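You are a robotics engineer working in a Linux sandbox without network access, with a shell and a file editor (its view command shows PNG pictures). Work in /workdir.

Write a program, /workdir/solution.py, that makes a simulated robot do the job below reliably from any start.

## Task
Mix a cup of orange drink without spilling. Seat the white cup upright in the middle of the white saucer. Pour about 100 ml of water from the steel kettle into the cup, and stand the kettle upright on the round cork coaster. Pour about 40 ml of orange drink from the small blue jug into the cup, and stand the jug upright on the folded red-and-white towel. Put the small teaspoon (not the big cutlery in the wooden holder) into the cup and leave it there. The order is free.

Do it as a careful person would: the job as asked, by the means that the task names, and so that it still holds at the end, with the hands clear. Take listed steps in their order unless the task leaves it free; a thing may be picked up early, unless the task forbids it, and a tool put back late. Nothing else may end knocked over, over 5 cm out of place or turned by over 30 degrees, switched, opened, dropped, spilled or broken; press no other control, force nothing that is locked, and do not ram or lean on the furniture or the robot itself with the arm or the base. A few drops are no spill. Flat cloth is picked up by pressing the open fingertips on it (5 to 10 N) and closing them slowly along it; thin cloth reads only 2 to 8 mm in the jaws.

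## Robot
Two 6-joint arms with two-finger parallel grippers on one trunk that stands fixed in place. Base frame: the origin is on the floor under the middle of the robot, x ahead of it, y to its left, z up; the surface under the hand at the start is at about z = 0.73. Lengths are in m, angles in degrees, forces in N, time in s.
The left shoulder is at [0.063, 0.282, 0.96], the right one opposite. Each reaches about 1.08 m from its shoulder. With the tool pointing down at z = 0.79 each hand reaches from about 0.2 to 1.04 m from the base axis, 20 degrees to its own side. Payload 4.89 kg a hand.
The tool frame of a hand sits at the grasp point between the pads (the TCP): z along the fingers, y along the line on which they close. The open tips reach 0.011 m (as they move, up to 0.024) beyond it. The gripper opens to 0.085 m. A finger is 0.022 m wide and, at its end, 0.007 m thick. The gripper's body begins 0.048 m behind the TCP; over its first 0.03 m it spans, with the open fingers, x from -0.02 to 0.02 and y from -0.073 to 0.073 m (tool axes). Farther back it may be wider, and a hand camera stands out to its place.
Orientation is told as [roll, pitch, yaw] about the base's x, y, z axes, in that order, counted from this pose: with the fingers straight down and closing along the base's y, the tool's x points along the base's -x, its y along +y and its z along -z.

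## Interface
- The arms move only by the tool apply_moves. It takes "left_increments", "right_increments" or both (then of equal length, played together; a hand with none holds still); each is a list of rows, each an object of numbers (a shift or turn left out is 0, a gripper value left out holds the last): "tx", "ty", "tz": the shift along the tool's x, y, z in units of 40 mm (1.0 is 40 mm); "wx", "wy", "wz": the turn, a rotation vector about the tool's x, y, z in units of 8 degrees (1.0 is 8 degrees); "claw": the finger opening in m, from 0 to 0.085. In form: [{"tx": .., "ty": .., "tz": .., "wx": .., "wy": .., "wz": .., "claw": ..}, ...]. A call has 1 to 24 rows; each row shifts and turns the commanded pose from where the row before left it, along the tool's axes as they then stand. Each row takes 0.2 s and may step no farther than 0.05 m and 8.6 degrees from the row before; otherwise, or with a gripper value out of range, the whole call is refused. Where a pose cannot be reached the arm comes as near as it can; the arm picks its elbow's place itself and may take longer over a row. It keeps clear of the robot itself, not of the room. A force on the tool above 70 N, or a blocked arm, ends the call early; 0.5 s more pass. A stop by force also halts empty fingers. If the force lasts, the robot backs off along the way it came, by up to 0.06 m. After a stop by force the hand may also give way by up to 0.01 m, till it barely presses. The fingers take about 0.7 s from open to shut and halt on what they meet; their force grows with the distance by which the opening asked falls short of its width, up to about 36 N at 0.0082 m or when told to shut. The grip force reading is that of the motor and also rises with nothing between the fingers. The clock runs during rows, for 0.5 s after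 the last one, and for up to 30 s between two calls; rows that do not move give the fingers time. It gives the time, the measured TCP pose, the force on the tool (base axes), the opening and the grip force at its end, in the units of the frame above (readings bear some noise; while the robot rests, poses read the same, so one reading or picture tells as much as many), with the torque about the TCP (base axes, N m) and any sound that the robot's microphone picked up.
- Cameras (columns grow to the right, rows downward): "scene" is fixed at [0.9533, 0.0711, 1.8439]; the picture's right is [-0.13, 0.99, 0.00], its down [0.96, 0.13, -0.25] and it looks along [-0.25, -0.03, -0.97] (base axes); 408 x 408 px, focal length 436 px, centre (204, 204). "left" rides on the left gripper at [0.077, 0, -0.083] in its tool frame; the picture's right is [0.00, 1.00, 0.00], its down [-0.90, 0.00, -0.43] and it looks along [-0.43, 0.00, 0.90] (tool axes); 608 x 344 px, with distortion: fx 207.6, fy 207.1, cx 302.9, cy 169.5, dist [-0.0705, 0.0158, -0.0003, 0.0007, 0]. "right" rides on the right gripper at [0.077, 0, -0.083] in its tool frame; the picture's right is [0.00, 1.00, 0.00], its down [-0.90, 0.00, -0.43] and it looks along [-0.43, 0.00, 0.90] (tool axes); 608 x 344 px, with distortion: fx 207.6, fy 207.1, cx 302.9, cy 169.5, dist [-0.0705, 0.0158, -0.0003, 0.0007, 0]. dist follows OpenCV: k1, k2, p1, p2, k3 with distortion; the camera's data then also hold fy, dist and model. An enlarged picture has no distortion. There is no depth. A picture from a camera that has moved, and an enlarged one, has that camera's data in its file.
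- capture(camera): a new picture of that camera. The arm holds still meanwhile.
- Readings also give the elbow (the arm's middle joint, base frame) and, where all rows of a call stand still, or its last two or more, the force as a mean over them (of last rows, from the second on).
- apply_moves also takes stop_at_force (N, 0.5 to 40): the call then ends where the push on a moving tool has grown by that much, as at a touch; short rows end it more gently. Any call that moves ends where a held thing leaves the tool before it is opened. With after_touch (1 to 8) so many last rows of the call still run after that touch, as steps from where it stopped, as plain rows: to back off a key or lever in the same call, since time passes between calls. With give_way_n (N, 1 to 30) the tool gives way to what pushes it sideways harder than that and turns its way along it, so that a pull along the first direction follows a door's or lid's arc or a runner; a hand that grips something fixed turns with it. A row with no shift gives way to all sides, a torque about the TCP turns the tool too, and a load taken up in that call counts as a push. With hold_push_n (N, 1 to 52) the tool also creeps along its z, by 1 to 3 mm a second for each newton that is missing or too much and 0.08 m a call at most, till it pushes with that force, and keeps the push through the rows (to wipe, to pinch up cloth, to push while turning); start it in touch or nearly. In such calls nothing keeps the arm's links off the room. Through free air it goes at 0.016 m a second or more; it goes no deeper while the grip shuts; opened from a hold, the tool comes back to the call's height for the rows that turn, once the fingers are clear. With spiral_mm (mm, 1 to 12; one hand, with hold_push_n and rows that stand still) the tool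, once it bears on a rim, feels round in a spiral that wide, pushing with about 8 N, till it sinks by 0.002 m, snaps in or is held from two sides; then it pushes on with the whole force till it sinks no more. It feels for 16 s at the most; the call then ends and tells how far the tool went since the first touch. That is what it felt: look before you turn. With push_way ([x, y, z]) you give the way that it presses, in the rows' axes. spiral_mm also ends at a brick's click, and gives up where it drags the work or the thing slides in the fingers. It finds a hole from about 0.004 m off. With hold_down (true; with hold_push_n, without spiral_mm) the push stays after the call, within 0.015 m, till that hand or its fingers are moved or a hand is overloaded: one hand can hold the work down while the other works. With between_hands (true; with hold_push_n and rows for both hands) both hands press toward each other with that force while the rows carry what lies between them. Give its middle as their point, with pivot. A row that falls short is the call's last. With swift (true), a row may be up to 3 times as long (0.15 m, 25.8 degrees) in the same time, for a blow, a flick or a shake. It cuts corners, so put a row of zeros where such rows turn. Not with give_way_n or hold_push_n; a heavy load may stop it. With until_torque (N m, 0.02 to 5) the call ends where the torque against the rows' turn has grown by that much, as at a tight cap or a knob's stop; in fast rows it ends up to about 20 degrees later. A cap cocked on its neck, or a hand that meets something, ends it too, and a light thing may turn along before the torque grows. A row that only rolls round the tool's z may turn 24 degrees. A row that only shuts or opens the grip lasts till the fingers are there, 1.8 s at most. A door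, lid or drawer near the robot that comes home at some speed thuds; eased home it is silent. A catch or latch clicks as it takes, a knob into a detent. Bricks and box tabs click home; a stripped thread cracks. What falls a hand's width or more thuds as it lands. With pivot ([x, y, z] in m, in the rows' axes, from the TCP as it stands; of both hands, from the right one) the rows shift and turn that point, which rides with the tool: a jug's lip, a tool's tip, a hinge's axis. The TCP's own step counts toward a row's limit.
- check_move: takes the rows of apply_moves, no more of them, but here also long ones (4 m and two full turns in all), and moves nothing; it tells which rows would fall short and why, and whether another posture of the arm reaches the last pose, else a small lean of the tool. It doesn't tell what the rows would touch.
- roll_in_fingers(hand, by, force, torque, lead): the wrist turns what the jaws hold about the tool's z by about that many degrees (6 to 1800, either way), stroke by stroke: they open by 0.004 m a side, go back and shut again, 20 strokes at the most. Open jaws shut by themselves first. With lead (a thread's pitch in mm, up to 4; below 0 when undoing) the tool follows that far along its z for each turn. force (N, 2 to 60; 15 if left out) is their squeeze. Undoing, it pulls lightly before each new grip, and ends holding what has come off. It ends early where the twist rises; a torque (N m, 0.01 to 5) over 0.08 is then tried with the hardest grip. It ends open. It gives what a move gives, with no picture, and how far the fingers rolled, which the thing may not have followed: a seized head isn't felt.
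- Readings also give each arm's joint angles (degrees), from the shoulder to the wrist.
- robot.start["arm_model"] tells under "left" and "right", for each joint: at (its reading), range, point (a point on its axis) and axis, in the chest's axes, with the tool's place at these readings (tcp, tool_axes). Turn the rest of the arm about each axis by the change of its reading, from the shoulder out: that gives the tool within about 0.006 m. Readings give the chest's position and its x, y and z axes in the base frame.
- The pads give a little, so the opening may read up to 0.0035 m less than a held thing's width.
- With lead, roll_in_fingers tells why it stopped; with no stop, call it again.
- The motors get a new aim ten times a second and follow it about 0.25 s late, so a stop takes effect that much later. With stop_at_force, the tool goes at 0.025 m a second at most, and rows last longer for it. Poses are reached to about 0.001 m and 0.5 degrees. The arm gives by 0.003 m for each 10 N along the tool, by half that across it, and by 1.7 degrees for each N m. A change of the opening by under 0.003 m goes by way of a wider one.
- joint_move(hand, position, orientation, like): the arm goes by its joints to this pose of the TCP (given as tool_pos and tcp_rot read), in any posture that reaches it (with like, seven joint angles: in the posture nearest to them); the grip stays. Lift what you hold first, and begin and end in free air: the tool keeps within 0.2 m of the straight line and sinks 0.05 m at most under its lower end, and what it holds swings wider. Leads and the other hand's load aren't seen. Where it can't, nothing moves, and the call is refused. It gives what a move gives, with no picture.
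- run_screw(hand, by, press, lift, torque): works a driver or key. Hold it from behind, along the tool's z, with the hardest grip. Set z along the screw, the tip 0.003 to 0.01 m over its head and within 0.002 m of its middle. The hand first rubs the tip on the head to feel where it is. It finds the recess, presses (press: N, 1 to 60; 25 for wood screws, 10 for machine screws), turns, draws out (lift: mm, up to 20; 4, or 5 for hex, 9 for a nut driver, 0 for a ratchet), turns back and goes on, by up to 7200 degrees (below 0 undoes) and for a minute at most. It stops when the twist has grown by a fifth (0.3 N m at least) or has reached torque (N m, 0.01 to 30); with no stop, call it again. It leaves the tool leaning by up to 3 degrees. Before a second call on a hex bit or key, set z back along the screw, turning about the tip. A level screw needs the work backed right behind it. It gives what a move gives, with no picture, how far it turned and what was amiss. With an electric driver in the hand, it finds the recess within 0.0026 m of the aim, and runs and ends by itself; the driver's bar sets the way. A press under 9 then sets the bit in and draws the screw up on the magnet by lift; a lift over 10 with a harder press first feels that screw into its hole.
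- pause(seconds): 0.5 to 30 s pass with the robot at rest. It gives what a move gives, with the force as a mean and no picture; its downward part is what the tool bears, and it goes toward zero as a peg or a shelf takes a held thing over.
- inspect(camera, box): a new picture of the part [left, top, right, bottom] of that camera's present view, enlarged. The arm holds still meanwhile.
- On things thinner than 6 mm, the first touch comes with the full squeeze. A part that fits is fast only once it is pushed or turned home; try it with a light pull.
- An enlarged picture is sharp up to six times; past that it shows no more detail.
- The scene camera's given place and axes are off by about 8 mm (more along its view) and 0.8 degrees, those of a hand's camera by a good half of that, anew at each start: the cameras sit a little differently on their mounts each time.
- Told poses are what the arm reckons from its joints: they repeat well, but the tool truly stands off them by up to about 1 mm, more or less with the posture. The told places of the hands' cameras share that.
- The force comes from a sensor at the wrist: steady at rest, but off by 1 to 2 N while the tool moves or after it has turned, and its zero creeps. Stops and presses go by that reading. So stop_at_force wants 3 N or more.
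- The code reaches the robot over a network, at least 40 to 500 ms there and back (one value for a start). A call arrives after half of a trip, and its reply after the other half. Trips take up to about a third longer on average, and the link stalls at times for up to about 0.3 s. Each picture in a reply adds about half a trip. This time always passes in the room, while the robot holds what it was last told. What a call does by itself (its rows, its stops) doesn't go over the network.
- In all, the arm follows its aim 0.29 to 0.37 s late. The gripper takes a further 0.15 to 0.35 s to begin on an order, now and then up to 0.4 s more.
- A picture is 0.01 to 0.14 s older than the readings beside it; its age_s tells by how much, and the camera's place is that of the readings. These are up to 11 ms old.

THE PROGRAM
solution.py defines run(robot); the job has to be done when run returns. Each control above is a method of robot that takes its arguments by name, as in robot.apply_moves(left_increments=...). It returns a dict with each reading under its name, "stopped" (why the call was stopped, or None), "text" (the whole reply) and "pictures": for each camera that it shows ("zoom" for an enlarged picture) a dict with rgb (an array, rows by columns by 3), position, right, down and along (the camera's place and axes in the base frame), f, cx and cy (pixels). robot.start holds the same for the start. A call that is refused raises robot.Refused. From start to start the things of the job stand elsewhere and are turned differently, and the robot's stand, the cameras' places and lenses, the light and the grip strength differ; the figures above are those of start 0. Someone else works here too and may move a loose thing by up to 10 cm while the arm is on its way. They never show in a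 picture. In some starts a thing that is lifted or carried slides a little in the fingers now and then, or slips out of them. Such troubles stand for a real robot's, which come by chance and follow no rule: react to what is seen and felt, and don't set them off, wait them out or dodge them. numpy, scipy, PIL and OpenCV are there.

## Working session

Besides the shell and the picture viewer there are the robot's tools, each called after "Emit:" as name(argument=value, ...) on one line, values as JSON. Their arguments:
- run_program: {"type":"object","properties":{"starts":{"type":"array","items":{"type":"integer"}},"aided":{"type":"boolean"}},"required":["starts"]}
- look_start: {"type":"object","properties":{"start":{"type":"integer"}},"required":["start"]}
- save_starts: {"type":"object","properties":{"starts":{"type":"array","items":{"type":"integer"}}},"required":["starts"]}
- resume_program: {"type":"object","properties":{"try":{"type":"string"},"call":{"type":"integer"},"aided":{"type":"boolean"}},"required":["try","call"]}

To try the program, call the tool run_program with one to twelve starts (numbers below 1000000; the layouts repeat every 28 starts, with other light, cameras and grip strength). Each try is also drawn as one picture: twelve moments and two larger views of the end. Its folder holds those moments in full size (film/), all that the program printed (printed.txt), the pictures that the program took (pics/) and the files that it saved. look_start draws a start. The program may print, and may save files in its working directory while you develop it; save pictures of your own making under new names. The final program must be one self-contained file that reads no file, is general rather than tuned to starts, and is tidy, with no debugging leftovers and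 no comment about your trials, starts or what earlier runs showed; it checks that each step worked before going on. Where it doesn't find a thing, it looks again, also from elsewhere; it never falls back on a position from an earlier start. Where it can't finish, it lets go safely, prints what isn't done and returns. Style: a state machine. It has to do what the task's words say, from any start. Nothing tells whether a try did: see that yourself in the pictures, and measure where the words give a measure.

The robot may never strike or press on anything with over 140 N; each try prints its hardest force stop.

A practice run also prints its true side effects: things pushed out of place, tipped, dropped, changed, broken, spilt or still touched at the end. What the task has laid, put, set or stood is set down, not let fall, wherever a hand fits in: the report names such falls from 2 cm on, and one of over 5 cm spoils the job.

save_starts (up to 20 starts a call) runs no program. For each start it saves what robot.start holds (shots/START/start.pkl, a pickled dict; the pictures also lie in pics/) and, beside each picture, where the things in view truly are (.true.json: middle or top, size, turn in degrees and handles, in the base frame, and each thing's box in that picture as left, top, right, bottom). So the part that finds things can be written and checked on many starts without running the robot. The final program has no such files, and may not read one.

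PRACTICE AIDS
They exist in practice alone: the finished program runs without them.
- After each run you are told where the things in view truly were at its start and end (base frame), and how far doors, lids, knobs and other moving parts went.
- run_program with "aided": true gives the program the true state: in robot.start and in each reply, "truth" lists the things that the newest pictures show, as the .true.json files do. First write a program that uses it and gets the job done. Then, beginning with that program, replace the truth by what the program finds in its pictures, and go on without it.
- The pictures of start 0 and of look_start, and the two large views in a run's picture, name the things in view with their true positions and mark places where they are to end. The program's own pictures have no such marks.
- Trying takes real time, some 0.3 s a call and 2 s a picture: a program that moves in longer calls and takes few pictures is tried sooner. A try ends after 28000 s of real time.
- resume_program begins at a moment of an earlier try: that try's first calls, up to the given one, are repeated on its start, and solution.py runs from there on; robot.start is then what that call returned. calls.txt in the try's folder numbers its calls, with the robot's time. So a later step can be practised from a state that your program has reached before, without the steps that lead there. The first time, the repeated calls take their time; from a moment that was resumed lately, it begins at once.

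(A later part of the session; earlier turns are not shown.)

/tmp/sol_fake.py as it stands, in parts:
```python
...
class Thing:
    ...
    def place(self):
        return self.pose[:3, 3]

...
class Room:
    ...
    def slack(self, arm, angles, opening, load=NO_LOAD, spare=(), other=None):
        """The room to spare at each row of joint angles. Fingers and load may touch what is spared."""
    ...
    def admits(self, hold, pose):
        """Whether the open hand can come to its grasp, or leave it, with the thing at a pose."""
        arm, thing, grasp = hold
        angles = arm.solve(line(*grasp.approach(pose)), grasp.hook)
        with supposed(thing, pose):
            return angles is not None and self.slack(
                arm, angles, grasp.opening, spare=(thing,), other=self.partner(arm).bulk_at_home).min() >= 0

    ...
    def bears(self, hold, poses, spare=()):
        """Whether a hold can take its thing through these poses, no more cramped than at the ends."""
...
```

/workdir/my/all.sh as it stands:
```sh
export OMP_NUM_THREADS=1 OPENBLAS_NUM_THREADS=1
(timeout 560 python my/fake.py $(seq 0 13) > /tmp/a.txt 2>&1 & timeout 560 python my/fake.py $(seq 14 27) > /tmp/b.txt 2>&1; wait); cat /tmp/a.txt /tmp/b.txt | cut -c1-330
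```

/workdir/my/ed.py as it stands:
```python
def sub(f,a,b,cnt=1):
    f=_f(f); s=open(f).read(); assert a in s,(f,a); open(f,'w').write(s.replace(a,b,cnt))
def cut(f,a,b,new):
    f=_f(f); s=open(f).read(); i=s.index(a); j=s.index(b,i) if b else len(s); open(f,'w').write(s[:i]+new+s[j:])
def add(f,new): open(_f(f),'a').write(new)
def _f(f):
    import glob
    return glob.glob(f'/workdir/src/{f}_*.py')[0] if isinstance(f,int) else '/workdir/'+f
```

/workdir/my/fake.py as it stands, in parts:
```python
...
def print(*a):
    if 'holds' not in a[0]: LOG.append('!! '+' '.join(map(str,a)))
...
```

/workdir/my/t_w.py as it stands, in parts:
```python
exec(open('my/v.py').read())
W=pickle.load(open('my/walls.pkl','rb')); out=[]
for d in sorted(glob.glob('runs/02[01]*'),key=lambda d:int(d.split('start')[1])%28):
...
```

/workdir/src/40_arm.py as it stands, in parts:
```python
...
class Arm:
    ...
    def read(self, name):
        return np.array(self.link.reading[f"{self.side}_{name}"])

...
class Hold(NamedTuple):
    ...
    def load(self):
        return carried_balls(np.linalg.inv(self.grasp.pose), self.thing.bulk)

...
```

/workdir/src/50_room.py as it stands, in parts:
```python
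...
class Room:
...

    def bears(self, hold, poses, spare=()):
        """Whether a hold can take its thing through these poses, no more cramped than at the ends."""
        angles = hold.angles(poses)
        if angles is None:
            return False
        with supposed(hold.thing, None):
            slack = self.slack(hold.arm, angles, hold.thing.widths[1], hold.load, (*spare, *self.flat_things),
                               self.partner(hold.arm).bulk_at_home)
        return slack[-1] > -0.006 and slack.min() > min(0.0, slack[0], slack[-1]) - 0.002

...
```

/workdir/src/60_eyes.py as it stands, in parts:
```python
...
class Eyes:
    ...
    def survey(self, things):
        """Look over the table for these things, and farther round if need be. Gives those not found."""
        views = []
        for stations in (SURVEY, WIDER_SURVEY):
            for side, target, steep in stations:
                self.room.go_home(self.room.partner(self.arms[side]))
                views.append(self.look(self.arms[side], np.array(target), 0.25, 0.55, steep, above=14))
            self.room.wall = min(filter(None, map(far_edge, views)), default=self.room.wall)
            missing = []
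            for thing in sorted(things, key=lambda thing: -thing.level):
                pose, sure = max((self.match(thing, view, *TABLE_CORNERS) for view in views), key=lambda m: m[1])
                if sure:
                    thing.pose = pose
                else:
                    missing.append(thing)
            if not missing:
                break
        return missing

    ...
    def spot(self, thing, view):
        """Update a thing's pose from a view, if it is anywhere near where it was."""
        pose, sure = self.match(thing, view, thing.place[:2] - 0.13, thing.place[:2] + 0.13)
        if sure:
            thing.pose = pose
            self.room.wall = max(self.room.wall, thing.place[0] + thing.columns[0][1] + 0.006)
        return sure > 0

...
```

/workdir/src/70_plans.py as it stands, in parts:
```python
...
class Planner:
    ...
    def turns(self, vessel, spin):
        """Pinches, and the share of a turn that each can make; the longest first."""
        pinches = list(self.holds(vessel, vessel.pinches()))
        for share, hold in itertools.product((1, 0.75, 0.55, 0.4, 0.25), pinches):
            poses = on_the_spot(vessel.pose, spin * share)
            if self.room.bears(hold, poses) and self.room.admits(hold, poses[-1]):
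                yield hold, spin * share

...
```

```bash
cd /workdir; python - <<'E'
exec(open('my/ed.py').read())
sub(60,'''            self.room.wall = max(self.room.wall, thing.place[0] + thing.columns[0][1] + 0.006)
''','')
sub(60,'''            self.room.wall = min(filter(None, map(far_edge, views)), default=self.room.wall)
''','''            self.room.wall = np.median(list(filter(None, map(far_edge, views))) or self.room.wall)
''')
sub(50,'def bears(self, hold, poses, spare=()):','def bears(self, hold, poses, spare=(), squeeze=0.006):')
sub(50,'return slack[-1] > -0.006 and','return slack[-1] > -squeeze and')
sub(70,'if self.room.bears(hold, poses) and self.room.admits(hold, poses[-1]):','if self.room.bears(hold, poses, squeeze=0.03) and self.room.admits(hold, poses[-1]):')
import pickle
W=pickle.load(open('my/walls.pkl','rb')); print({k:round(v[0],3) for k,v in (W.items() if isinstance(W,dict) else enumerate(W))})
for k in range(28): W[k]=(1.15 if k==19 else round(W[k][0]/0.05)*0.05,W[k][1])
pickle.dump(W,open('my/walls.pkl','wb'))
E
WALLERR=0.008 ERR=3 bash my/all.sh | sed 's/cup [lr];.*jug [lr] y[-0-9]* -3,-0,-10; //'
```

```text
{0: np.float64(1.1), 1: np.float64(1.112), 2: np.float64(1.103), 3: np.float64(1.094), 4: np.float64(1.109), 5: np.float64(1.118), 6: np.float64(1.04), 7: np.float64(1.103), 8: np.float64(1.073), 9: np.float64(1.106), 10: np.float64(1.113), 11: np.float64(1.103), 12: 1.11, 13: np.float64(1.082), 14: np.float64(1.062), 15: 1.11, 16: np.float64(1.103), 17: np.float64(1.139), 18: np.float64(1.085), 19: np.float64(1.114), 20: np.float64(1.1), 21: np.float64(1.043), 22: 1.11, 23: np.float64(1.097), 24: np.float64(1.113), 25: np.float64(1.094), 26: np.float64(1.109), 27: np.float64(1.109)}
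0: cpu 12 sim 618 pics 176 calls 180 | az-96 eye-24/44/0.40; kettle r y-12 5,2,-8 TOP; kettle r y-57 0,10,0; az96 eye54/36/0.39; teaspoon l
1: cpu 19 sim 600 pics 155 calls 174 | az0 eye-90/43/0.29; kettle l y14 5,-2,-8; kettle l y44 -0,-10,-0; az-84 eye-51/36/0.39; teaspoon l
2: cpu 96 sim 583 pics 158 calls 169 | az-36 eye-54/29/0.49; kettle r y161 -0,-10,-0; az0 eye60/36/0.39; teaspoon l
3: cpu 14 sim 540 pics 154 calls 153 | az12 eye-87/43/0.29; kettle r y-69 0,10,0; az132 eye48/36/0.39; teaspoon l
4: cpu 12 sim 547 pics 151 calls 159 | az24 eye-99/43/0.29; kettle r y91 -0,-10,-0; az0 eye60/28/0.36; teaspoon l
5: cpu 17 sim 508 pics 134 calls 147 | az0 eye-90/44/0.34; kettle r y110 -0,-10,-0; az0 eye60/36/0.39; teaspoon l
6: cpu 48 sim 575 pics 153 calls 165 | az-96 eye6/44/0.40; kettle r y-79 0,10,0; az84 eye51/36/0.39; teaspoon l
7: cpu 11 sim 528 pics 133 calls 156 | az36 eye-96/43/0.29; kettle r y95 -0,-10,-0; az-12 eye72/43/0.29; teaspoon l
8: cpu 10 sim 520 pics 140 calls 152 | az-60 eye-90/44/0.34; kettle r y88 -0,-10,-0; az0 eye60/35/0.33; teaspoon l
9: cpu 23 sim 626 pics 177 calls 182 | az-108 eye18/44/0.40; kettle r y-101 0,10,0; az84 eye51/36/0.39; teaspoon l
10: cpu 18 sim 561 pics 150 calls 161 | az48 eye-123/44/0.34; kettle r y89 2,-6,-8; kettle r y119 -0,-10,-0; az-12 eye87/36/0.39; teaspoon l
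11: cpu 10 sim 585 pics 167 calls 169 | az-120 eye30/44/0.40; kettle r y-13 5,2,-8 TOP; kettle r y-58 0,10,0; az84 eye51/36/0.39; teaspoon l
12: cpu 12 sim 596 pics 154 calls 171 | az-132 eye42/44/0.34; kettle r y-15 5,0,-9 TOP; kettle r y-60 0,10,0; az84 eye51/36/0.39; teaspoon r
13: cpu 11 sim 625 pics 182 calls 185 | az-120 eye30/44/0.40; kettle r y-95 0,10,0; az84 eye51/36/0.39; teaspoon l
14: cpu 15 sim 559 pics 157 calls 164 | az-60 eye-60/29/0.49; kettle r y125 -0,-10,-0; az0 eye60/28/0.36; teaspoon l
15: cpu 18 sim 556 pics 155 calls 158 | az0 eye-90/35/0.33; kettle r y-23 5,2,-8 TOP; kettle r y-68 0,10,0; az132 eye48/36/0.39; teaspoon l
16: cpu 12 sim 567 pics 154 calls 162 | az-108 eye18/44/0.40; kettle r y-103 0,10,0; az84 eye51/36/0.39; teaspoon l
17: cpu 18 sim 605 pics 170 calls 177 | az-60 eye-60/29/0.49; kettle r y97 -0,-10,-0; az0 eye60/28/0.36; teaspoon l
18: cpu 11 sim 579 pics 170 calls 170 | az-96 eye-24/44/0.40; kettle r y-94 0,10,0; az96 eye54/36/0.39; teaspoon l
19: cpu 18 sim 537 pics 137 calls 149 | az36 eye-111/43/0.29; kettle r y-48 5,4,-8; kettle r y-78 0,10,0; az132 eye48/36/0.39; teaspoon l
20: cpu 32 sim 560 pics 140 calls 155 | az12 eye-102/44/0.40; kettle l y-174 0,2,-10; kettle r y-99 0,10,0; az84 eye51/36/0.39; teaspoon l
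21: cpu 12 sim 593 pics 163 calls 178 | az-48 eye108/43/0.29; kettle r y-12 3,0,-10; kettle r y-42 0,10,0; az108 eye-48/36/0.39; teaspoon l
22: cpu 18 sim 587 pics 156 calls 165 | az12 eye-87/43/0.29; kettle r y-95 0,0,-10; kettle r y-110 0,10,0; az84 eye51/36/0.39; teaspoon l
23: cpu 9 sim 497 pics 133 calls 142 | az120 eye60/44/0.40; kettle r y-80 0,10,0; az132 eye48/36/0.39; teaspoon l
24: cpu 16 sim 582 pics 154 calls 168 | az-108 eye18/44/0.40; kettle r y-173 -3,0,-9; kettle r y-113 0,10,0; az84 eye51/36/0.39; teaspoon l
25: cpu 16 sim 542 pics 153 calls 157 | az132 eye-87/43/0.29; kettle r y-40 5,4,-8; kettle r y-70 0,10,0; az144 eye51/36/0.39; teaspoon l
26: cpu 13 sim 591 pics 168 calls 177 | az-60 eye-75/37/0.45; kettle r y132 -0,-10,-0; az0 eye60/28/0.36; teaspoon l
27: cpu 13 sim 513 pics 137 calls 145 | az0 eye-90/44/0.34; kettle r y-75 0,10,0; az132 eye48/36/0.39; teaspoon l
```

```bash
cd /workdir && ls && cat my/build.sh && wc -l src/*.py && ls runs 2>/dev/null | tail -5
```

```text
my
pics
runs
shots
solution.py
src
start0
cd /workdir; if [ "$1" = final ]; then cat src/*.py > solution.py; else cat src/*.py my/dev.py $1 > solution.py; fi; python -c "import ast;ast.parse(open('solution.py').read())"; wc -l solution.py
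  178 src/10_head.py
  226 src/20_things.py
  284 src/30_sight.py
  229 src/40_arm.py
  135 src/50_room.py
  177 src/60_eyes.py
  165 src/70_plans.py
  218 src/80_hands.py
  191 src/90_job.py
 1803 total
021_start48
021_start49
021_start51
021_start52
021_start53
```

```bash
cd /workdir && cat src/10_head.py src/20_things.py src/30_sight.py
```

```text
"""Mix a cup of orange drink: cup on saucer, drink and water into it, teaspoon in.

The hand cameras find each thing by fitting its shape to the pictures. One hand pours while
the other watches the level in the cup. The job runs as a state machine (see Job, at the end).
Lengths are in metres, angles in degrees, volumes in millilitres; poses are 4 x 4 matrices.
"""
import itertools
import math
import time
import warnings
from collections import Counter
from contextlib import contextmanager, suppress
from typing import NamedTuple

import cv2
import numpy as np
from scipy.optimize import least_squares
from scipy.spatial.transform import Rotation

warnings.filterwarnings("ignore", message="Gimbal lock")

DRINK_ML = 40.0
WATER_ML = 100.0


class Trouble(Exception):
    """A step did not work out."""


class Slip(Trouble):
    """A thing has left the hand."""


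def first(options, complaint):
    for option in options:
        return option
    raise Trouble(complaint)


def exists(options):
    return next(iter(options), None) is not None


# ---------------------------------------------------------------- geometry

X, Y, Z = np.eye(3)
TOOL_DOWN = np.diag([-1.0, 1.0, -1.0])


def heading(degrees):
    a = np.radians(degrees)
    return np.stack([np.cos(a), np.sin(a), np.zeros_like(a)], axis=-1)


def bearing(vector):
    return math.degrees(math.atan2(vector[1], vector[0]))


def wrap(degrees):
    return (degrees + 180.0) % 360.0 - 180.0


def unit(vector):
    return vector / np.linalg.norm(vector, axis=-1, keepdims=True)


def pose_of(place, axes=np.eye(3)):
    pose = np.eye(4)
    pose[:3, :3], pose[:3, 3] = axes, place
    return pose


def turn(axis, degrees):
    return pose_of((0, 0, 0), Rotation.from_rotvec(axis * degrees, degrees=True).as_matrix())


def turn_about(point, axis, degrees):
    return pose_of(point) @ turn(axis, degrees) @ pose_of(-point)


def nudge(step):
    """The pose of a shift (first three numbers) and a rotation vector (last three)."""
    return pose_of(step[:3], Rotation.from_rotvec(step[3:], degrees=True).as_matrix())


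def standing(place, yaw):
    return pose_of(place) @ turn(Z, yaw)


def pointing(place, z, x):
    """The pose at a place with its z along z and its x as near to x as may be."""
    z = unit(np.asarray(z, float))
    x = unit(x - z * (x @ z))
    return pose_of(place, np.column_stack([x, np.cross(z, x), z]))


def yaw_of(pose):
    return bearing(pose[:3, 1]) - 90.0


def tilt_of(pose):
    return math.degrees(math.acos(min(1.0, pose[2, 2])))


def carried(pose, points):
    return points @ pose[:3, :3].T + pose[:3, 3]


def apart(a, b):
    """The distance and the angle between two poses, or two stacks of them."""
    trace = np.einsum("...ij,...ij->...", a[..., :3, :3], b[..., :3, :3])
    angle = np.degrees(np.arccos(np.clip((trace - 1) / 2, -1, 1)))
    return np.linalg.norm(a[..., :3, 3] - b[..., :3, 3], axis=-1), angle


def flat_distance(a, b):
    return float(np.linalg.norm(a[:2, 3] - b[:2, 3]))


def between(a, b, shares):
    shares = np.atleast_1d(shares)[:, None]
    spin = Rotation.from_matrix(b[:3, :3] @ a[:3, :3].T).as_rotvec()
    poses = np.tile(np.eye(4), (len(shares), 1, 1))
    poses[:, :3, :3] = Rotation.from_rotvec(shares * spin).as_matrix() @ a[:3, :3]
    poses[:, :3, 3] = a[:3, 3] + shares * (b[:3, 3] - a[:3, 3])
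    return poses


def line(*poses):
    """A dense path of straight legs through these poses."""
    path = [poses[0][None]]
    for a, b in zip(poses, poses[1:]):
        distance, angle = apart(a, b)
        count = max(1, math.ceil(distance / 0.015), math.ceil(angle / 4))
        path.append(between(a, b, np.arange(1, count + 1) / count))
    return np.concatenate(path)


def legs(poses, stride):
    """A path in pieces of about a stride or 25 degrees; a piece goes up or down, or else across."""
    distance, angle = apart(poses[:-1], poses[1:])
    lengths = np.maximum(distance / stride, angle / 25)
    steep = np.abs(np.diff(poses[:, 2, 3])) > 0.9 * distance
    steps, start, length = np.flatnonzero(lengths > 0.002), 0, 0.0
    for step, following in zip(steps, [*steps[1:], None]):
        length += lengths[step]
        if following is None or steep[following] != steep[step] or length + lengths[following] > 1.1:
            yield poses[start:step + 2]
            start, length = step + 1, 0.0


def raised(pose, height):
    return pose_of(Z * height) @ pose


def backed(pose, distance):
    return pose @ pose_of(-Z * distance)


def rings(profile, count):
    """Points round the z axis for each (radius, height) of a profile."""
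    around = heading(np.arange(count) * 360.0 / count)
    return np.concatenate([around * radius + Z * height for radius, height in profile])


def balls(points, radius):
    points = np.asarray(points, float)
    return np.column_stack([points, np.full(len(points), radius)])


def ball_gaps(a, b):
    """For each ball of a (in any array), the gap to the nearest of the list of balls b."""
    squares = (a[..., :3] ** 2).sum(-1)[..., None] + (b[:, :3] ** 2).sum(-1) - 2 * a[..., :3] @ b[:, :3].T
    return (np.sqrt(np.maximum(squares, 0)) - b[:, 3]).min(-1) - a[..., 3]


def carried_balls(pose, spheres):
    return np.column_stack([carried(pose, spheres[:, :3]), spheres[:, 3]])

# ---------------------------------------------------------------- the things

TABLE = 0.73
TABLE_CORNERS = np.array([(0.33, -0.48), (1.12, 0.58)])
OPEN = 0.085
FAST, CAREFUL, SLOW, CREEP = (0.040, 7.5), (0.025, 5.0), (0.008, 2.5), (0.002, 1.0)    # metres and degrees a row


def tube(*sections):
    """Convex links of a handle in the xz plane, from (x, z, width, thickness) in millimetres."""
    sections = np.array(sections) / 1000
    centres = sections[:, [0]] * X + sections[:, [1]] * Z
    across = np.cross(unit(np.gradient(centres, axis=0)), Y)
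    around = heading(np.arange(16) * 22.5)[:, :2].T[..., None]
    cos, sin = np.sign(around) * np.abs(around) ** 0.7
    cuts = [centre + cos * Y * width / 2 + sin * way * thickness / 2
            for centre, way, (width, thickness) in zip(centres, across, sections[:, 2:])]
    return [np.concatenate(pair) for pair in zip(cuts, cuts[1:])]


def lathe(*profile):
    """A round convex part, from (radius, height) in millimetres."""
    return rings(np.array(profile) / 1000, 60)


def block(half, bottom, top):
    return np.array(list(itertools.product((-half, half), (-half, half), (bottom, top)))) / 1000


class Grasp(NamedTuple):
    """A tool pose in the frame of a thing that it carries, and how the hand comes to it.

    A hook is a grasp from the side, with the wrist turned over and one finger through a handle.
    """
    pose: np.ndarray
    opening: float
    standoff: float
    hook: bool = False

    def approach(self, pose):
        """Where the open hand waits, and where it shuts, with the thing at a pose."""
        return backed(pose @ self.pose, self.standoff), pose @ self.pose

    def swing(self, angle):
        """How the thing moves, in its own frame, as it swings in the fingers."""
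        return turn_about(self.pose[:3, 3], Y if self.hook else self.pose[:3, 1], angle)


class Thing:
    """A kind of thing, in a frame under its axis with x toward its handle, and where it is.

    parts: the convex parts that show its material, at about the height level;
    columns: upright cylinders (x, radius, top) that cover it where it stands;
    bulk: balls that cover it in a hand; widths: what the grip reads when it holds it;
    firm: the least reading at which it is held well enough to go on with;
    seat: the height at which it bears another thing; press: the push (N) that shows it is set down;
    lift: how high it is carried; stride: how far between two checks of the grip; pace: how fast;
    hover: how high it is held to see the support below it; leeway: how far off its middle it may stand;
    play: how it may shift and turn in the fingers; slips: (drop, swing) at which it is sought there.
    """

    yaws, least_score, least_share = range(0, 360, 6), 0.4, 0.42
    firm, lift, stride, pace, hover = 0.0, 0.035, 0.035, SLOW, 0.035
    slips = sorted(itertools.product((0, 0.01, 0.02, 0.03, 0.04), (0, 15, -15, 30, -30)),
                   key=lambda slip: 1000 * slip[0] + abs(slip[1]))

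    def __init__(self, support=None):
        self.support = support
        self.pose = None
        self.held = False

    @property
    def place(self):
        return self.pose[:3, 3]

    @property
    def goal(self):
        """The place on its support where it is to stand."""
        return self.support.place + Z * self.support.seat

    @property
    def near_parts(self):
        """The parts by which it is known from close by."""
        return self.parts

    def pinches(self):
        """Grasps with which it can be turned on the spot."""
        return self.grasps()

    def gives(self, grasp, before, after):
        """How it has moved in a grasp, in its own frame, when the opening has changed so."""
        return np.eye(4)


class Pouring(NamedTuple):
    """The tilts of a pour, and how it is led."""
    first: float        # at which the vessel comes to the cup
    dry: float          # up to which surely nothing runs
    flowing: float      # near which it begins to run
    last: float         # beyond which too much would run
    reach: float        # that the hand must be able to give, with the play in the grip
    step: float         # by which it is tilted between two looks
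    top_rate: float     # millilitres a second at which it is tilted no further
    watch: tuple        # the angle between the stream and the best line of sight, and its leeway


class Cup(Thing):
    name, material, level, press, widths = "cup", "white", 0.062, 4.0, (0.0025, 0.014)
    play, leeway = (0.004, 0.004, 0.008, 5, 5, 5), 0.007
    parts = [lathe((46.4, 63), (45, 64))] + tube(
        (44, 54, 7.5, 7), (56, 58, 7.5, 7), (68, 53, 7.5, 7), (72, 44, 7.5, 7), (67, 30, 7.5, 7))
    near_parts = [lathe((25, 0), (33.5, 10), (39, 20), (42, 30), (43.5, 40), (44.7, 50), (46.4, 63), (45, 64))]
    columns = [(0, 0.047, 0.064), (0.06, 0.016, 0.062)]
    bulk = np.concatenate([balls(rings([(0.028, 0.046), (0.016, 0.018)], 6), 0.02), [(0.06, 0, 0.042, 0.018)]])
    inside = np.array([(23, 5.5), (30.5, 11), (35.5, 20), (38.4, 30), (40, 40), (41.2, 50), (42.3, 63)]) / 1000

    def grasps(self):
        """Pinches of the wall, along its slope."""
        return [Grasp(pointing(0.043 * heading(azimuth) + 0.054 * Z, -Z - 0.12 * heading(azimuth),
                               heading(azimuth + side)), 0.035, 0.06)
                for azimuth in range(60, 301, 30) for side in (90, -90)]


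class Saucer(Thing):
    name, material, level, yaws, seat = "saucer", "white", 0.019, (0,), 0.005
    parts = [lathe((35, 0), (73.3, 19), (72, 20.5))]
    columns = [(0, 0.074, 0.022)]


class Coaster(Thing):
    name, material, level, yaws, seat = "coaster", "cork", 0.006, (0,), 0.006
    parts = [lathe((50, 0), (50, 6))]
    columns = [(0, 0.05, 0.006)]


class Towel(Thing):
    name, material, level, yaws, seat = "towel", "cloth", 0.014, range(0, 90, 6), 0.016
    least_score, least_share = 0.3, 0.2
    parts = [block(77, 10, 14)]
    columns = [(0, 0.105, 0.017)]


class Holder(Thing):
    name, material, level, yaws = "cutlery holder", "timber", 0.05, range(0, 90, 10)
    parts = [block(42, 0, 92)]
    columns = [(0, 0.075, 0.16)]


class Jug(Thing):
    name, material, level, press, widths = "jug", "blue", 0.08, 5.0, (0.055, 0.078)
    parts = [lathe((26, 0), (33.5, 18), (37, 35), (36, 55), (29.5, 80)),
             np.concatenate([lathe((29.5, 80), (31.7, 99)), [(-0.038, 0.003, 0.1), (-0.038, -0.003, 0.1)]])
             ] + tube((31, 83, 13, 7), (46, 89, 13, 7), (61, 86, 13, 7), (71, 75, 13, 7),
                      (72.5, 64, 13, 7), (67.5, 49, 13, 7), (55, 35, 13, 7), (39, 27, 13, 7))
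    columns = [(0, 0.039, 0.1), (0.058, 0.018, 0.095)]
    bulk = np.concatenate([balls(rings([(0.019, 0.012), (0.02, 0.088)], 6), 0.013),
                           [(0, 0, 0.04, 0.038), (0.055, 0, 0.07, 0.022), (0.05, 0, 0.04, 0.016)]])
    lip = np.array([-0.039, 0, 0.1])
    play, leeway, firm = (0.005, 0.001, 0.008, 1, 8, 3), 0.03, 0.0635
    pouring = Pouring(first=0, dry=46, flowing=57, last=72, reach=74, step=2.3, top_rate=12, watch=(90, 90))

    def grasps(self):
        """From above, across the belly, with the camera over the handle."""
        return [Grasp(pointing(0.0625 * Z, -Z - lean * X, X), OPEN, 0.085) for lean in (0.32, 0.16)]

    def pinches(self):
        return [Grasp(pointing(0.068 * Z, -Z, side * X), OPEN, 0.085) for side in (1, -1)]

    def gives(self, grasp, before, after):
        """It narrows up to its neck, so the fingers close as it slides down."""
        return pose_of(Z * 2.6 * (max(after, 0.0615) - max(before, 0.0615)))


class Kettle(Thing):
    name, material, level, press, widths = "kettle", "black", 0.19, 10.0, (0.018, 0.058)
    parts = [lathe((49.5, 195), (33, 199))] + tube(
        (52, 188, 48, 31), (83, 188, 42, 32), (117, 182, 38, 26), (137, 170, 36, 24),
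        (145, 152, 33, 25), (147, 114, 31, 26), (143, 79, 31, 27), (131, 52, 31, 28), (110, 35, 31, 30))
    columns = [(0, 0.088, 0.06), (0, 0.083, 0.1), (-0.008, 0.074, 0.205), (0.095, 0.028, 0.205), (0.137, 0.025, 0.195)]
    bulk = np.concatenate([
        balls(rings([(0.074, 0.014)], 14), 0.015), balls(rings([(0.052, 0.05)], 8), 0.034),
        [(0, 0, 0.1, 0.078), (0, 0, 0.148, 0.062), (0.09, 0, 0.185, 0.026), (0.135, 0, 0.168, 0.022),
         (0.147, 0, 0.12, 0.02), (0.142, 0, 0.075, 0.02), (0.118, 0, 0.042, 0.022)]])
    lip = np.array([-0.079, 0, 0.187])
    play, leeway = (0.003, 0.003, 0.003, 4, 4, 4), 0.022
    pouring = Pouring(first=20, dry=48, flowing=64, last=73, reach=82, step=1.1, top_rate=18, watch=(50, 50))
    lift, stride, pace, hover = 0.06, 0.09, CAREFUL, 0.14
    slips = [(0, swing) for swing in (0, -5, 5, -10, 10, -15, 15)]
    near_parts = parts[1:]

    def grasps(self):
        """Level from the side, one finger through the handle: a pinch cannot hold it upright."""
        return [Grasp(pointing((0.147, 0.022 * side, 0.145), side * Y, Z), 0.06, 0.09, hook=True) for side in (1, -1)]

    def pinches(self):
        """Across the top of the handle, clear of the switch, the most upright first."""
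        options = []
        for lean, roll, side in itertools.product((0, 20, -15, 40, -30, 60), (0, 12, -12, 24, -24, 36, -36), (1, -1)):
            axes = turn(Y, lean) @ turn(X, roll) @ pointing((0, 0, 0), -Z, side * X)
            bars = {0: (0.134, 0, 0.173) if lean >= 0 else (0.125, 0, 0.178), 20: (0.092, 0, 0.187)}
            for cost in (0, 20) if abs(roll) < 30 else (0,):
                grasp = Grasp(backed(pose_of(bars[cost]) @ axes, 0.004), OPEN, 0.07)
                options.append((cost + abs(roll) + abs(lean) / 3, grasp))
        return [grasp for _, grasp in sorted(options, key=lambda option: option[0])]
< truncated lines 384-399 >
...  stride, pace, slips = 1.0, CAREFUL, []

    def grasps(self):
        """From above, near the end of the handle."""
        return [Grasp(pointing((x, 0, 0.025 + 0.008 * abs(lean)), -Z - lean * X, side * X), 0.028, 0.08)
                for x, lean in ((-0.042, 0), (-0.034, 0), (-0.046, -0.25), (-0.029, 0.25)) for side in (1, -1)]

# ---------------------------------------------------------------- sight

CELL = 0.003
FIXED = (0, 0, 0, 0, 0, 0)                  # how far a fit may shift and turn a pose
ON_TABLE = (0.02, 0.02, 0, 0, 0, 15)
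NEARBY = (0.004, 0.004, 0, 0, 0, 0)
ON_MOUNT = (0.003, 0.003, 0.007, 0.35, 0.35, 0.35)


def ramp(values, zero, one):
    return np.clip((values - zero) / (one - zero), 0, 1).astype(np.float32)


def closed(image, size):
    return cv2.morphologyEx(image, cv2.MORPH_CLOSE, np.ones((size, size)))


def wood_colour(picture):
    """The colour of the lit table, which fills most of the picture."""
    pixels = picture["rgb"].reshape(-1, 3) + 1.0
    tint = np.log(pixels[:, [0, 2]] / pixels[:, [1]])
    wood = tint[:, 0] - tint[:, 1] >= np.percentile(tint[:, 0] - tint[:, 1], 40)
    for _ in range(3):
        usual = np.median(tint[wood], axis=0)
        wood = np.abs(tint - usual).max(1) < 0.08
    return np.exp([usual[0], 0, usual[1]]) * np.percentile(pixels[wood, 1], 75)


class View:
    """A picture without distortion, its camera, and its colours as against the table's."""

    def __init__(self, picture, mount_error, wood):
        axes = np.column_stack([picture["right"], picture["down"], picture["along"]])
        self.told = pose_of(picture["position"], Rotation.from_matrix(axes).as_matrix())
        self.camera = self.told if mount_error is None else self.told @ mount_error
        self.mount_freedom = ON_MOUNT if mount_error is None else FIXED
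        self.focal, self.centre = picture["f"], np.array([picture["cx"], picture["cy"]]) - 0.5
        self.colour = cv2.GaussianBlur((picture["rgb"] / wood).astype(np.float32), (0, 0), 0.8)
        red, green, blue = np.log(cv2.GaussianBlur(self.colour, (0, 0), 0.8) + 0.01).transpose(2, 0, 1)
        self.redness, self.blueness, self.light = red - green, blue - green, (red + green + blue) / 3
        self.hidden = np.zeros(self.light.shape, np.uint8)

    def hide(self, spheres):
        """Leave out of account what these balls cover."""
        ahead = (spheres[:, :3] - self.camera[:3, 3]) @ self.camera[:3, 2] > spheres[:, 3] + 0.03
        for *centre, radius in spheres[ahead]:
            facing = pointing(centre, centre - self.camera[:3, 3], self.camera[:3, 0])
            self.hide_hull(carried(facing, rings([(radius, 0)], 12)))

    def hide_thing(self, thing):
        if thing.held:
            self.hide(carried_balls(thing.pose, thing.bulk))
        else:
            for x, radius, top in thing.columns:
                self.hide_hull(carried(thing.pose, rings([(radius, 0), (radius, top)], 16) + X * x))

    def hide_hull(self, points):
        pixels = np.clip(self.project(points), -5000, 5000).astype(np.int32)
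        cv2.fillConvexPoly(self.hidden, cv2.convexHull(pixels), 1)

    def project(self, points, camera=None):
        camera = self.camera if camera is None else camera
        local = (points - camera[:3, 3]) @ camera[:3, :3]
        return self.centre + self.focal * local[..., :2] / np.maximum(local[..., 2:], 1e-3)

    def framed(self, points):
        """The share of these points that lie within the picture."""
        pixels = self.project(points)
        return ((pixels >= 0) & (pixels < self.light.shape[::-1])).all(1).mean()

    def scale(self, point):
        """Pixels to the metre at a point."""
        return self.focal / max(0.05, (point - self.camera[:3, 3]) @ self.camera[:3, 2])

    def sample(self, image, pixels):
        """An image's values at a grid of pixels; NaN where they are hidden or off the picture."""
        image = image.copy()
        image[self.hidden > 0] = np.nan
        return cv2.remap(image, pixels.astype(np.float32), None, cv2.INTER_LINEAR, borderValue=(np.nan,) * 3)

    def likeness(self, material):
        """From 0 to 1 for each pixel: how much it looks like a material."""
        red, blue, light = self.redness, self.blueness, self.light
        if material == "white":
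            return ramp(np.hypot(red + 0.125, blue - 0.355), 0.26, 0.14) * ramp(light, -2.0, -1.6)
        if material == "blue":
            glaze = ramp(blue - red, 0.55, 0.70) * ramp(light, -2.6, -2.2)
            return closed(np.maximum(glaze, ramp(blue, -0.25, -0.45)), 7)
        if material == "cork":
            red, blue = (cv2.GaussianBlur(tint, (0, 0), 1.5) for tint in (red, blue))
            return ramp(np.hypot(red - 0.18, blue + 0.06), 0.15, 0.08)
        if material == "cloth":
            return closed(ramp(red, 0.3, 0.6) * ramp(blue, 0.05, 0.15), 31)
        if material == "timber":
            return closed(ramp(np.hypot(red - 0.125, blue + 0.3), 0.19, 0.12), 7)
        if material == "black":
            return ramp(light, -1.1, -1.7)
        return ramp(blue - red, 0.1, 0.3)

    def contrast(self, material):
        """An image that drops where the outline of a material is crossed outward."""
        if material in ("white", "blue"):
            return (self.colour[..., 2] - self.colour[..., 1]) * 4
        if material == "steel":
            return (self.blueness - self.redness) * 2
        if material == "black":
            return -np.log(self.colour.mean(2) + 0.1)
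        return self.likeness(material)


def stencil(thing, yaw, eye):
    """Weights for a plan of likeness: the thing's shape as seen from an eye, less a band."""
    shapes = []
    for part in thing.parts:
        rays = carried(turn(Z, yaw), part) - eye
        shapes.append((eye + rays * (thing.level - eye[2]) / rays[:, 2:])[:, :2] / CELL)
    half = math.ceil(np.abs(np.concatenate(shapes)).max()) + 6
    inside = np.zeros((2 * half + 1,) * 2, np.uint8)
    for shape in shapes:
        cv2.fillConvexPoly(inside, cv2.convexHull(((shape + half) * 16).astype(np.int32)), 1, shift=4)
    band = cv2.dilate(inside, cv2.getStructuringElement(cv2.MORPH_ELLIPSE, (11, 11)))
    band -= cv2.dilate(inside, np.ones((3, 3)))
    return (inside / inside.sum() - 1.3 * band / band.sum()).astype(np.float32)


def search(thing, view, low, high):
    """The upright pose between two corners where the thing matches best, and its score."""
    likeness = view.likeness(thing.material)
    eye = Z * (view.camera[2, 3] - TABLE)
    for _ in range(2):
        stencils = [stencil(thing, yaw, eye) for yaw in thing.yaws]
        margin = max(len(weights) for weights in stencils) // 2
        xs, ys = (a + CELL * np.arange(-margin, (b - a) / CELL + margin + 1) for a, b in zip(low, high))
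        plane = np.stack([*np.meshgrid(xs, ys), np.full((len(ys), len(xs)), TABLE + thing.level)], axis=-1)
        plan = np.nan_to_num(view.sample(likeness, view.project(plane)), nan=0.3)
        score, pose = -np.inf, None
        for yaw, weights in zip(thing.yaws, stencils):
            cut = margin - len(weights) // 2
            scores = cv2.matchTemplate(plan[cut:len(ys) - cut, cut:len(xs) - cut], weights, cv2.TM_CCORR)
            _, top, _, (i, j) = cv2.minMaxLoc(scores)
            if top > score:
                score, pose = top, standing((xs[i + margin], ys[j + margin], TABLE), yaw)
        eye = view.camera[:3, 3] - pose[:3, 3]
        low, high = pose[:2, 3] - 0.04, pose[:2, 3] + 0.04
    return score, pose


def outline(view, parts, pose):
    """Points of the parts (in their own frame) on their outline in a view, and its normals."""
    mask = np.zeros(view.light.shape, np.uint8)
    points, normals = [], []
    for part in parts:
        pixels = np.clip(view.project(carried(pose, part)), -5000, 5000).astype(np.float32)
        hull = cv2.convexHull(pixels, returnPoints=False)[:, 0]
        cv2.fillConvexPoly(mask, (pixels[hull] * 16).astype(np.int32), 1, shift=4)
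        ahead = np.roll(hull, -1)
        sides = pixels[ahead] - pixels[hull]
        marks = np.concatenate([[0], np.cumsum(np.linalg.norm(sides, axis=1))])
        at = np.interp(np.arange(0, marks[-1], 0.003 * view.scale(pose[:3, 3])), marks, np.arange(len(marks)))
        side, share = at.astype(int), at[:, None] % 1
        points.append(part[hull[side]] * (1 - share) + part[ahead[side]] * share)
        normals.append(unit(sides[side])[:, ::-1] * [1, -1])
    points, normals = np.concatenate(points), np.concatenate(normals)
    beyond = view.project(carried(pose, points)) + 2.5 * normals
    free = view.sample(mask.astype(np.float32), beyond[None])[0] < 0.5
    return points[free], normals[free]


def edges(view, image, pixels, normals, span):
    """Where the image drops most along each normal, within span pixels, and by how much."""
    steps = np.arange(-math.ceil(span) - 2, math.ceil(span) + 2.1, 0.5)
    profile = view.sample(image, pixels[:, None] + steps[:, None] * normals[:, None])
    drop = np.nan_to_num(profile[:, :-4] - profile[:, 4:])
    peak = 1 + (drop * (1 - 0.4 * np.abs(steps[2:-2]) / span))[:, 1:-1].argmax(1)
    before, top, after = (drop[np.arange(len(drop)), peak + k] for k in (-1, 0, 1))
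    offset = steps[peak + 2] + np.clip(0.25 * (after - before) / np.maximum(2 * top - before - after, 1e-6), -0.5, 0.5)
    return pixels + offset[:, None] * normals, top


def fit(thing, views, pose, freedom=ON_TABLE, mount_freedom=FIXED, pivot=(0, 0, 0),
        spans=(0.010, 0.005, 0.003), parts=None):
    """Lay a thing's outline on the edges in the views.

    Gives its pose, the error of the camera's mount, and the share of the outline that fits.
    """
    sigmas = np.array([*freedom, *mount_freedom], float)
    images = [view.contrast(thing.material) for view in views]

    def state(values):
        steps = np.zeros(12)
        steps[sigmas > 0] = values * sigmas[sigmas > 0]
        return pose @ pose_of(pivot) @ nudge(steps[:6]) @ pose_of(np.negative(pivot)), nudge(steps[6:])

    def misses(values):
        """Distances from the outline to the edges, in millimetres."""
        now, mount = state(values)
        return np.concatenate([
            ((view.project(carried(now, points), view.camera @ mount) - found) * normals).sum(1)
            * 1000 / view.scale(now[:3, 3]) for view, points, normals, found in matches])

    values = np.zeros((sigmas > 0).sum())
    for span in spans:
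        now, mount = state(values)
        matches, count = [], 0
        for view, image in zip(views, images):
            shifted = view.camera @ np.linalg.inv(view.camera @ mount) @ now
            points, normals = outline(view, parts or thing.parts, shifted)
            if len(points):
                pixels = view.project(carried(shifted, points))
                found, drop = edges(view, image, pixels, normals, max(2.0, span * view.scale(now[:3, 3])))
                clear = drop > 0.08
                matches.append((view, points[clear], normals[clear], found[clear]))
                count += len(points)
        if sum(len(match[1]) for match in matches) < 12:
            return pose, np.eye(4), 0.0
        soft = span * 250
        values = least_squares(lambda v: np.concatenate([soft * np.arctan(misses(v) / soft), v]), values).x
    return (*state(values), float((np.abs(misses(values)) < 1.2).sum() / count))


def far_edge(view):
    """The x at which the table ends and the wall begins, or None."""
    xs, ys = np.arange(0.8, 1.5, CELL), np.arange(-0.3, 0.5, 0.01)
    plane = np.stack([*np.meshgrid(xs, ys), np.full((len(ys), len(xs)), TABLE)], axis=-1)
    wood = view.sample(ramp(view.blueness, 0.25, 0.15), view.project(plane))
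    drop = np.nan_to_num(wood[:, :-6] - wood[:, 6:]).mean(0)
    return xs[drop.argmax() + 3] if drop.max() > 0.2 else None


def fit_rim(view, pose, span):
    """The upright cup pose, within span, whose rim lies on the edges; and how well it does."""
    around = heading(np.arange(0, 360, 5.0))
    bands = around * np.array([0.0415, 0.0431, 0.0455, 0.0471])[:, None, None] + 0.0633 * Z
    place = pose[:3, 3]
    for reach, step in ((span, 0.0012), (0.0012, 0.0003)):
        steps = np.arange(-reach, reach + step / 2, step)
        places = place + np.array([(x, y, 0) for x in steps for y in steps])
        light = view.sample(view.light, view.project(places[:, None] + bands.reshape(-1, 3)))
        light = light.reshape(len(places), 2, 2, -1)
        scores = np.nan_to_num(np.minimum(np.abs(light[:, :, 0] - light[:, :, 1]) / 0.1, 1), nan=0.3).mean((1, 2))
        place = places[scores.argmax()]
    return pose_of(place, pose[:3, :3]), float(scores.max())


def in_plain_sight(eye, points):
    """For points inside the cup, and an eye, in its frame: whether the rim lets it see them."""
    crossing = points + (eye - points) * (0.064 - points[..., 2:]) / (eye[2] - points[..., 2:])
    return np.hypot(crossing[..., 0], crossing[..., 1]) < 0.040


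def liquid_volume(view, pose, least):
    """Millilitres in the cup, from the line at which its far wall changes tint; None if there is none.

    The drink is much redder than the wall; thinned with water it is faintly bluer.
    """
    heights = np.arange(Cup.inside[0, 1], 0.059, 0.0002)
    radii = np.interp(heights, Cup.inside[:, 1], Cup.inside[:, 0])
    volumes = np.cumsum(np.pi * radii ** 2) * 0.0002 * 1e6
    eye = carried(np.linalg.inv(pose), view.camera[:3, 3])
    around = heading(bearing(-eye) + np.arange(-70, 71, 2.0))
    shore = around * radii[:, None, None] + Z * heights[:, None, None]
    tint = np.clip(view.redness - view.blueness, -0.9, 0.5)
    steps = np.mean([view.sample(tint, view.project(carried(pose, shore - offset * around)))
                     - view.sample(tint, view.project(carried(pose, shore + offset * around)))
                     for offset in (0.0005, 0.0011, 0.0017, 0.0023)], axis=0)
    seen = in_plain_sight(eye, shore - 0.002 * around) & np.isfinite(steps) & (volumes[:, None] >= least)
    steps = np.array([np.median(row[ok]) if ok.sum() >= 15 else 0.0 for row, ok in zip(steps, seen)])
    if steps.max() < 0.15:
        steps = -steps * (volumes > 20)
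    if steps.max() < 0.02:
        return None
    crest = np.maximum(steps - 0.8 * steps.max(), 0) * (np.abs(heights - heights[steps.argmax()]) < 0.002)
    return float(crest @ volumes / crest.sum())


def handle_shows(before, after, pose):
    """Whether a handle leans over the cup's rim in the second of two like views, and not in the first."""
    slope = np.linspace(0, 0.026, 14)[:, None, None]
    points = carried(pose, heading(np.arange(0, 360, 1.5)) * (0.048 + slope) + Z * (0.068 + slope))
    change = np.abs(np.subtract(*(view.sample(np.log(view.colour + 0.05), view.project(points))
                                  for view in (before, after)))).max(-1)
    streaks = np.median(np.nan_to_num(change), axis=0)
    return (streaks - np.maximum(np.roll(streaks, 10), np.roll(streaks, -10))).max() > 0.2
```

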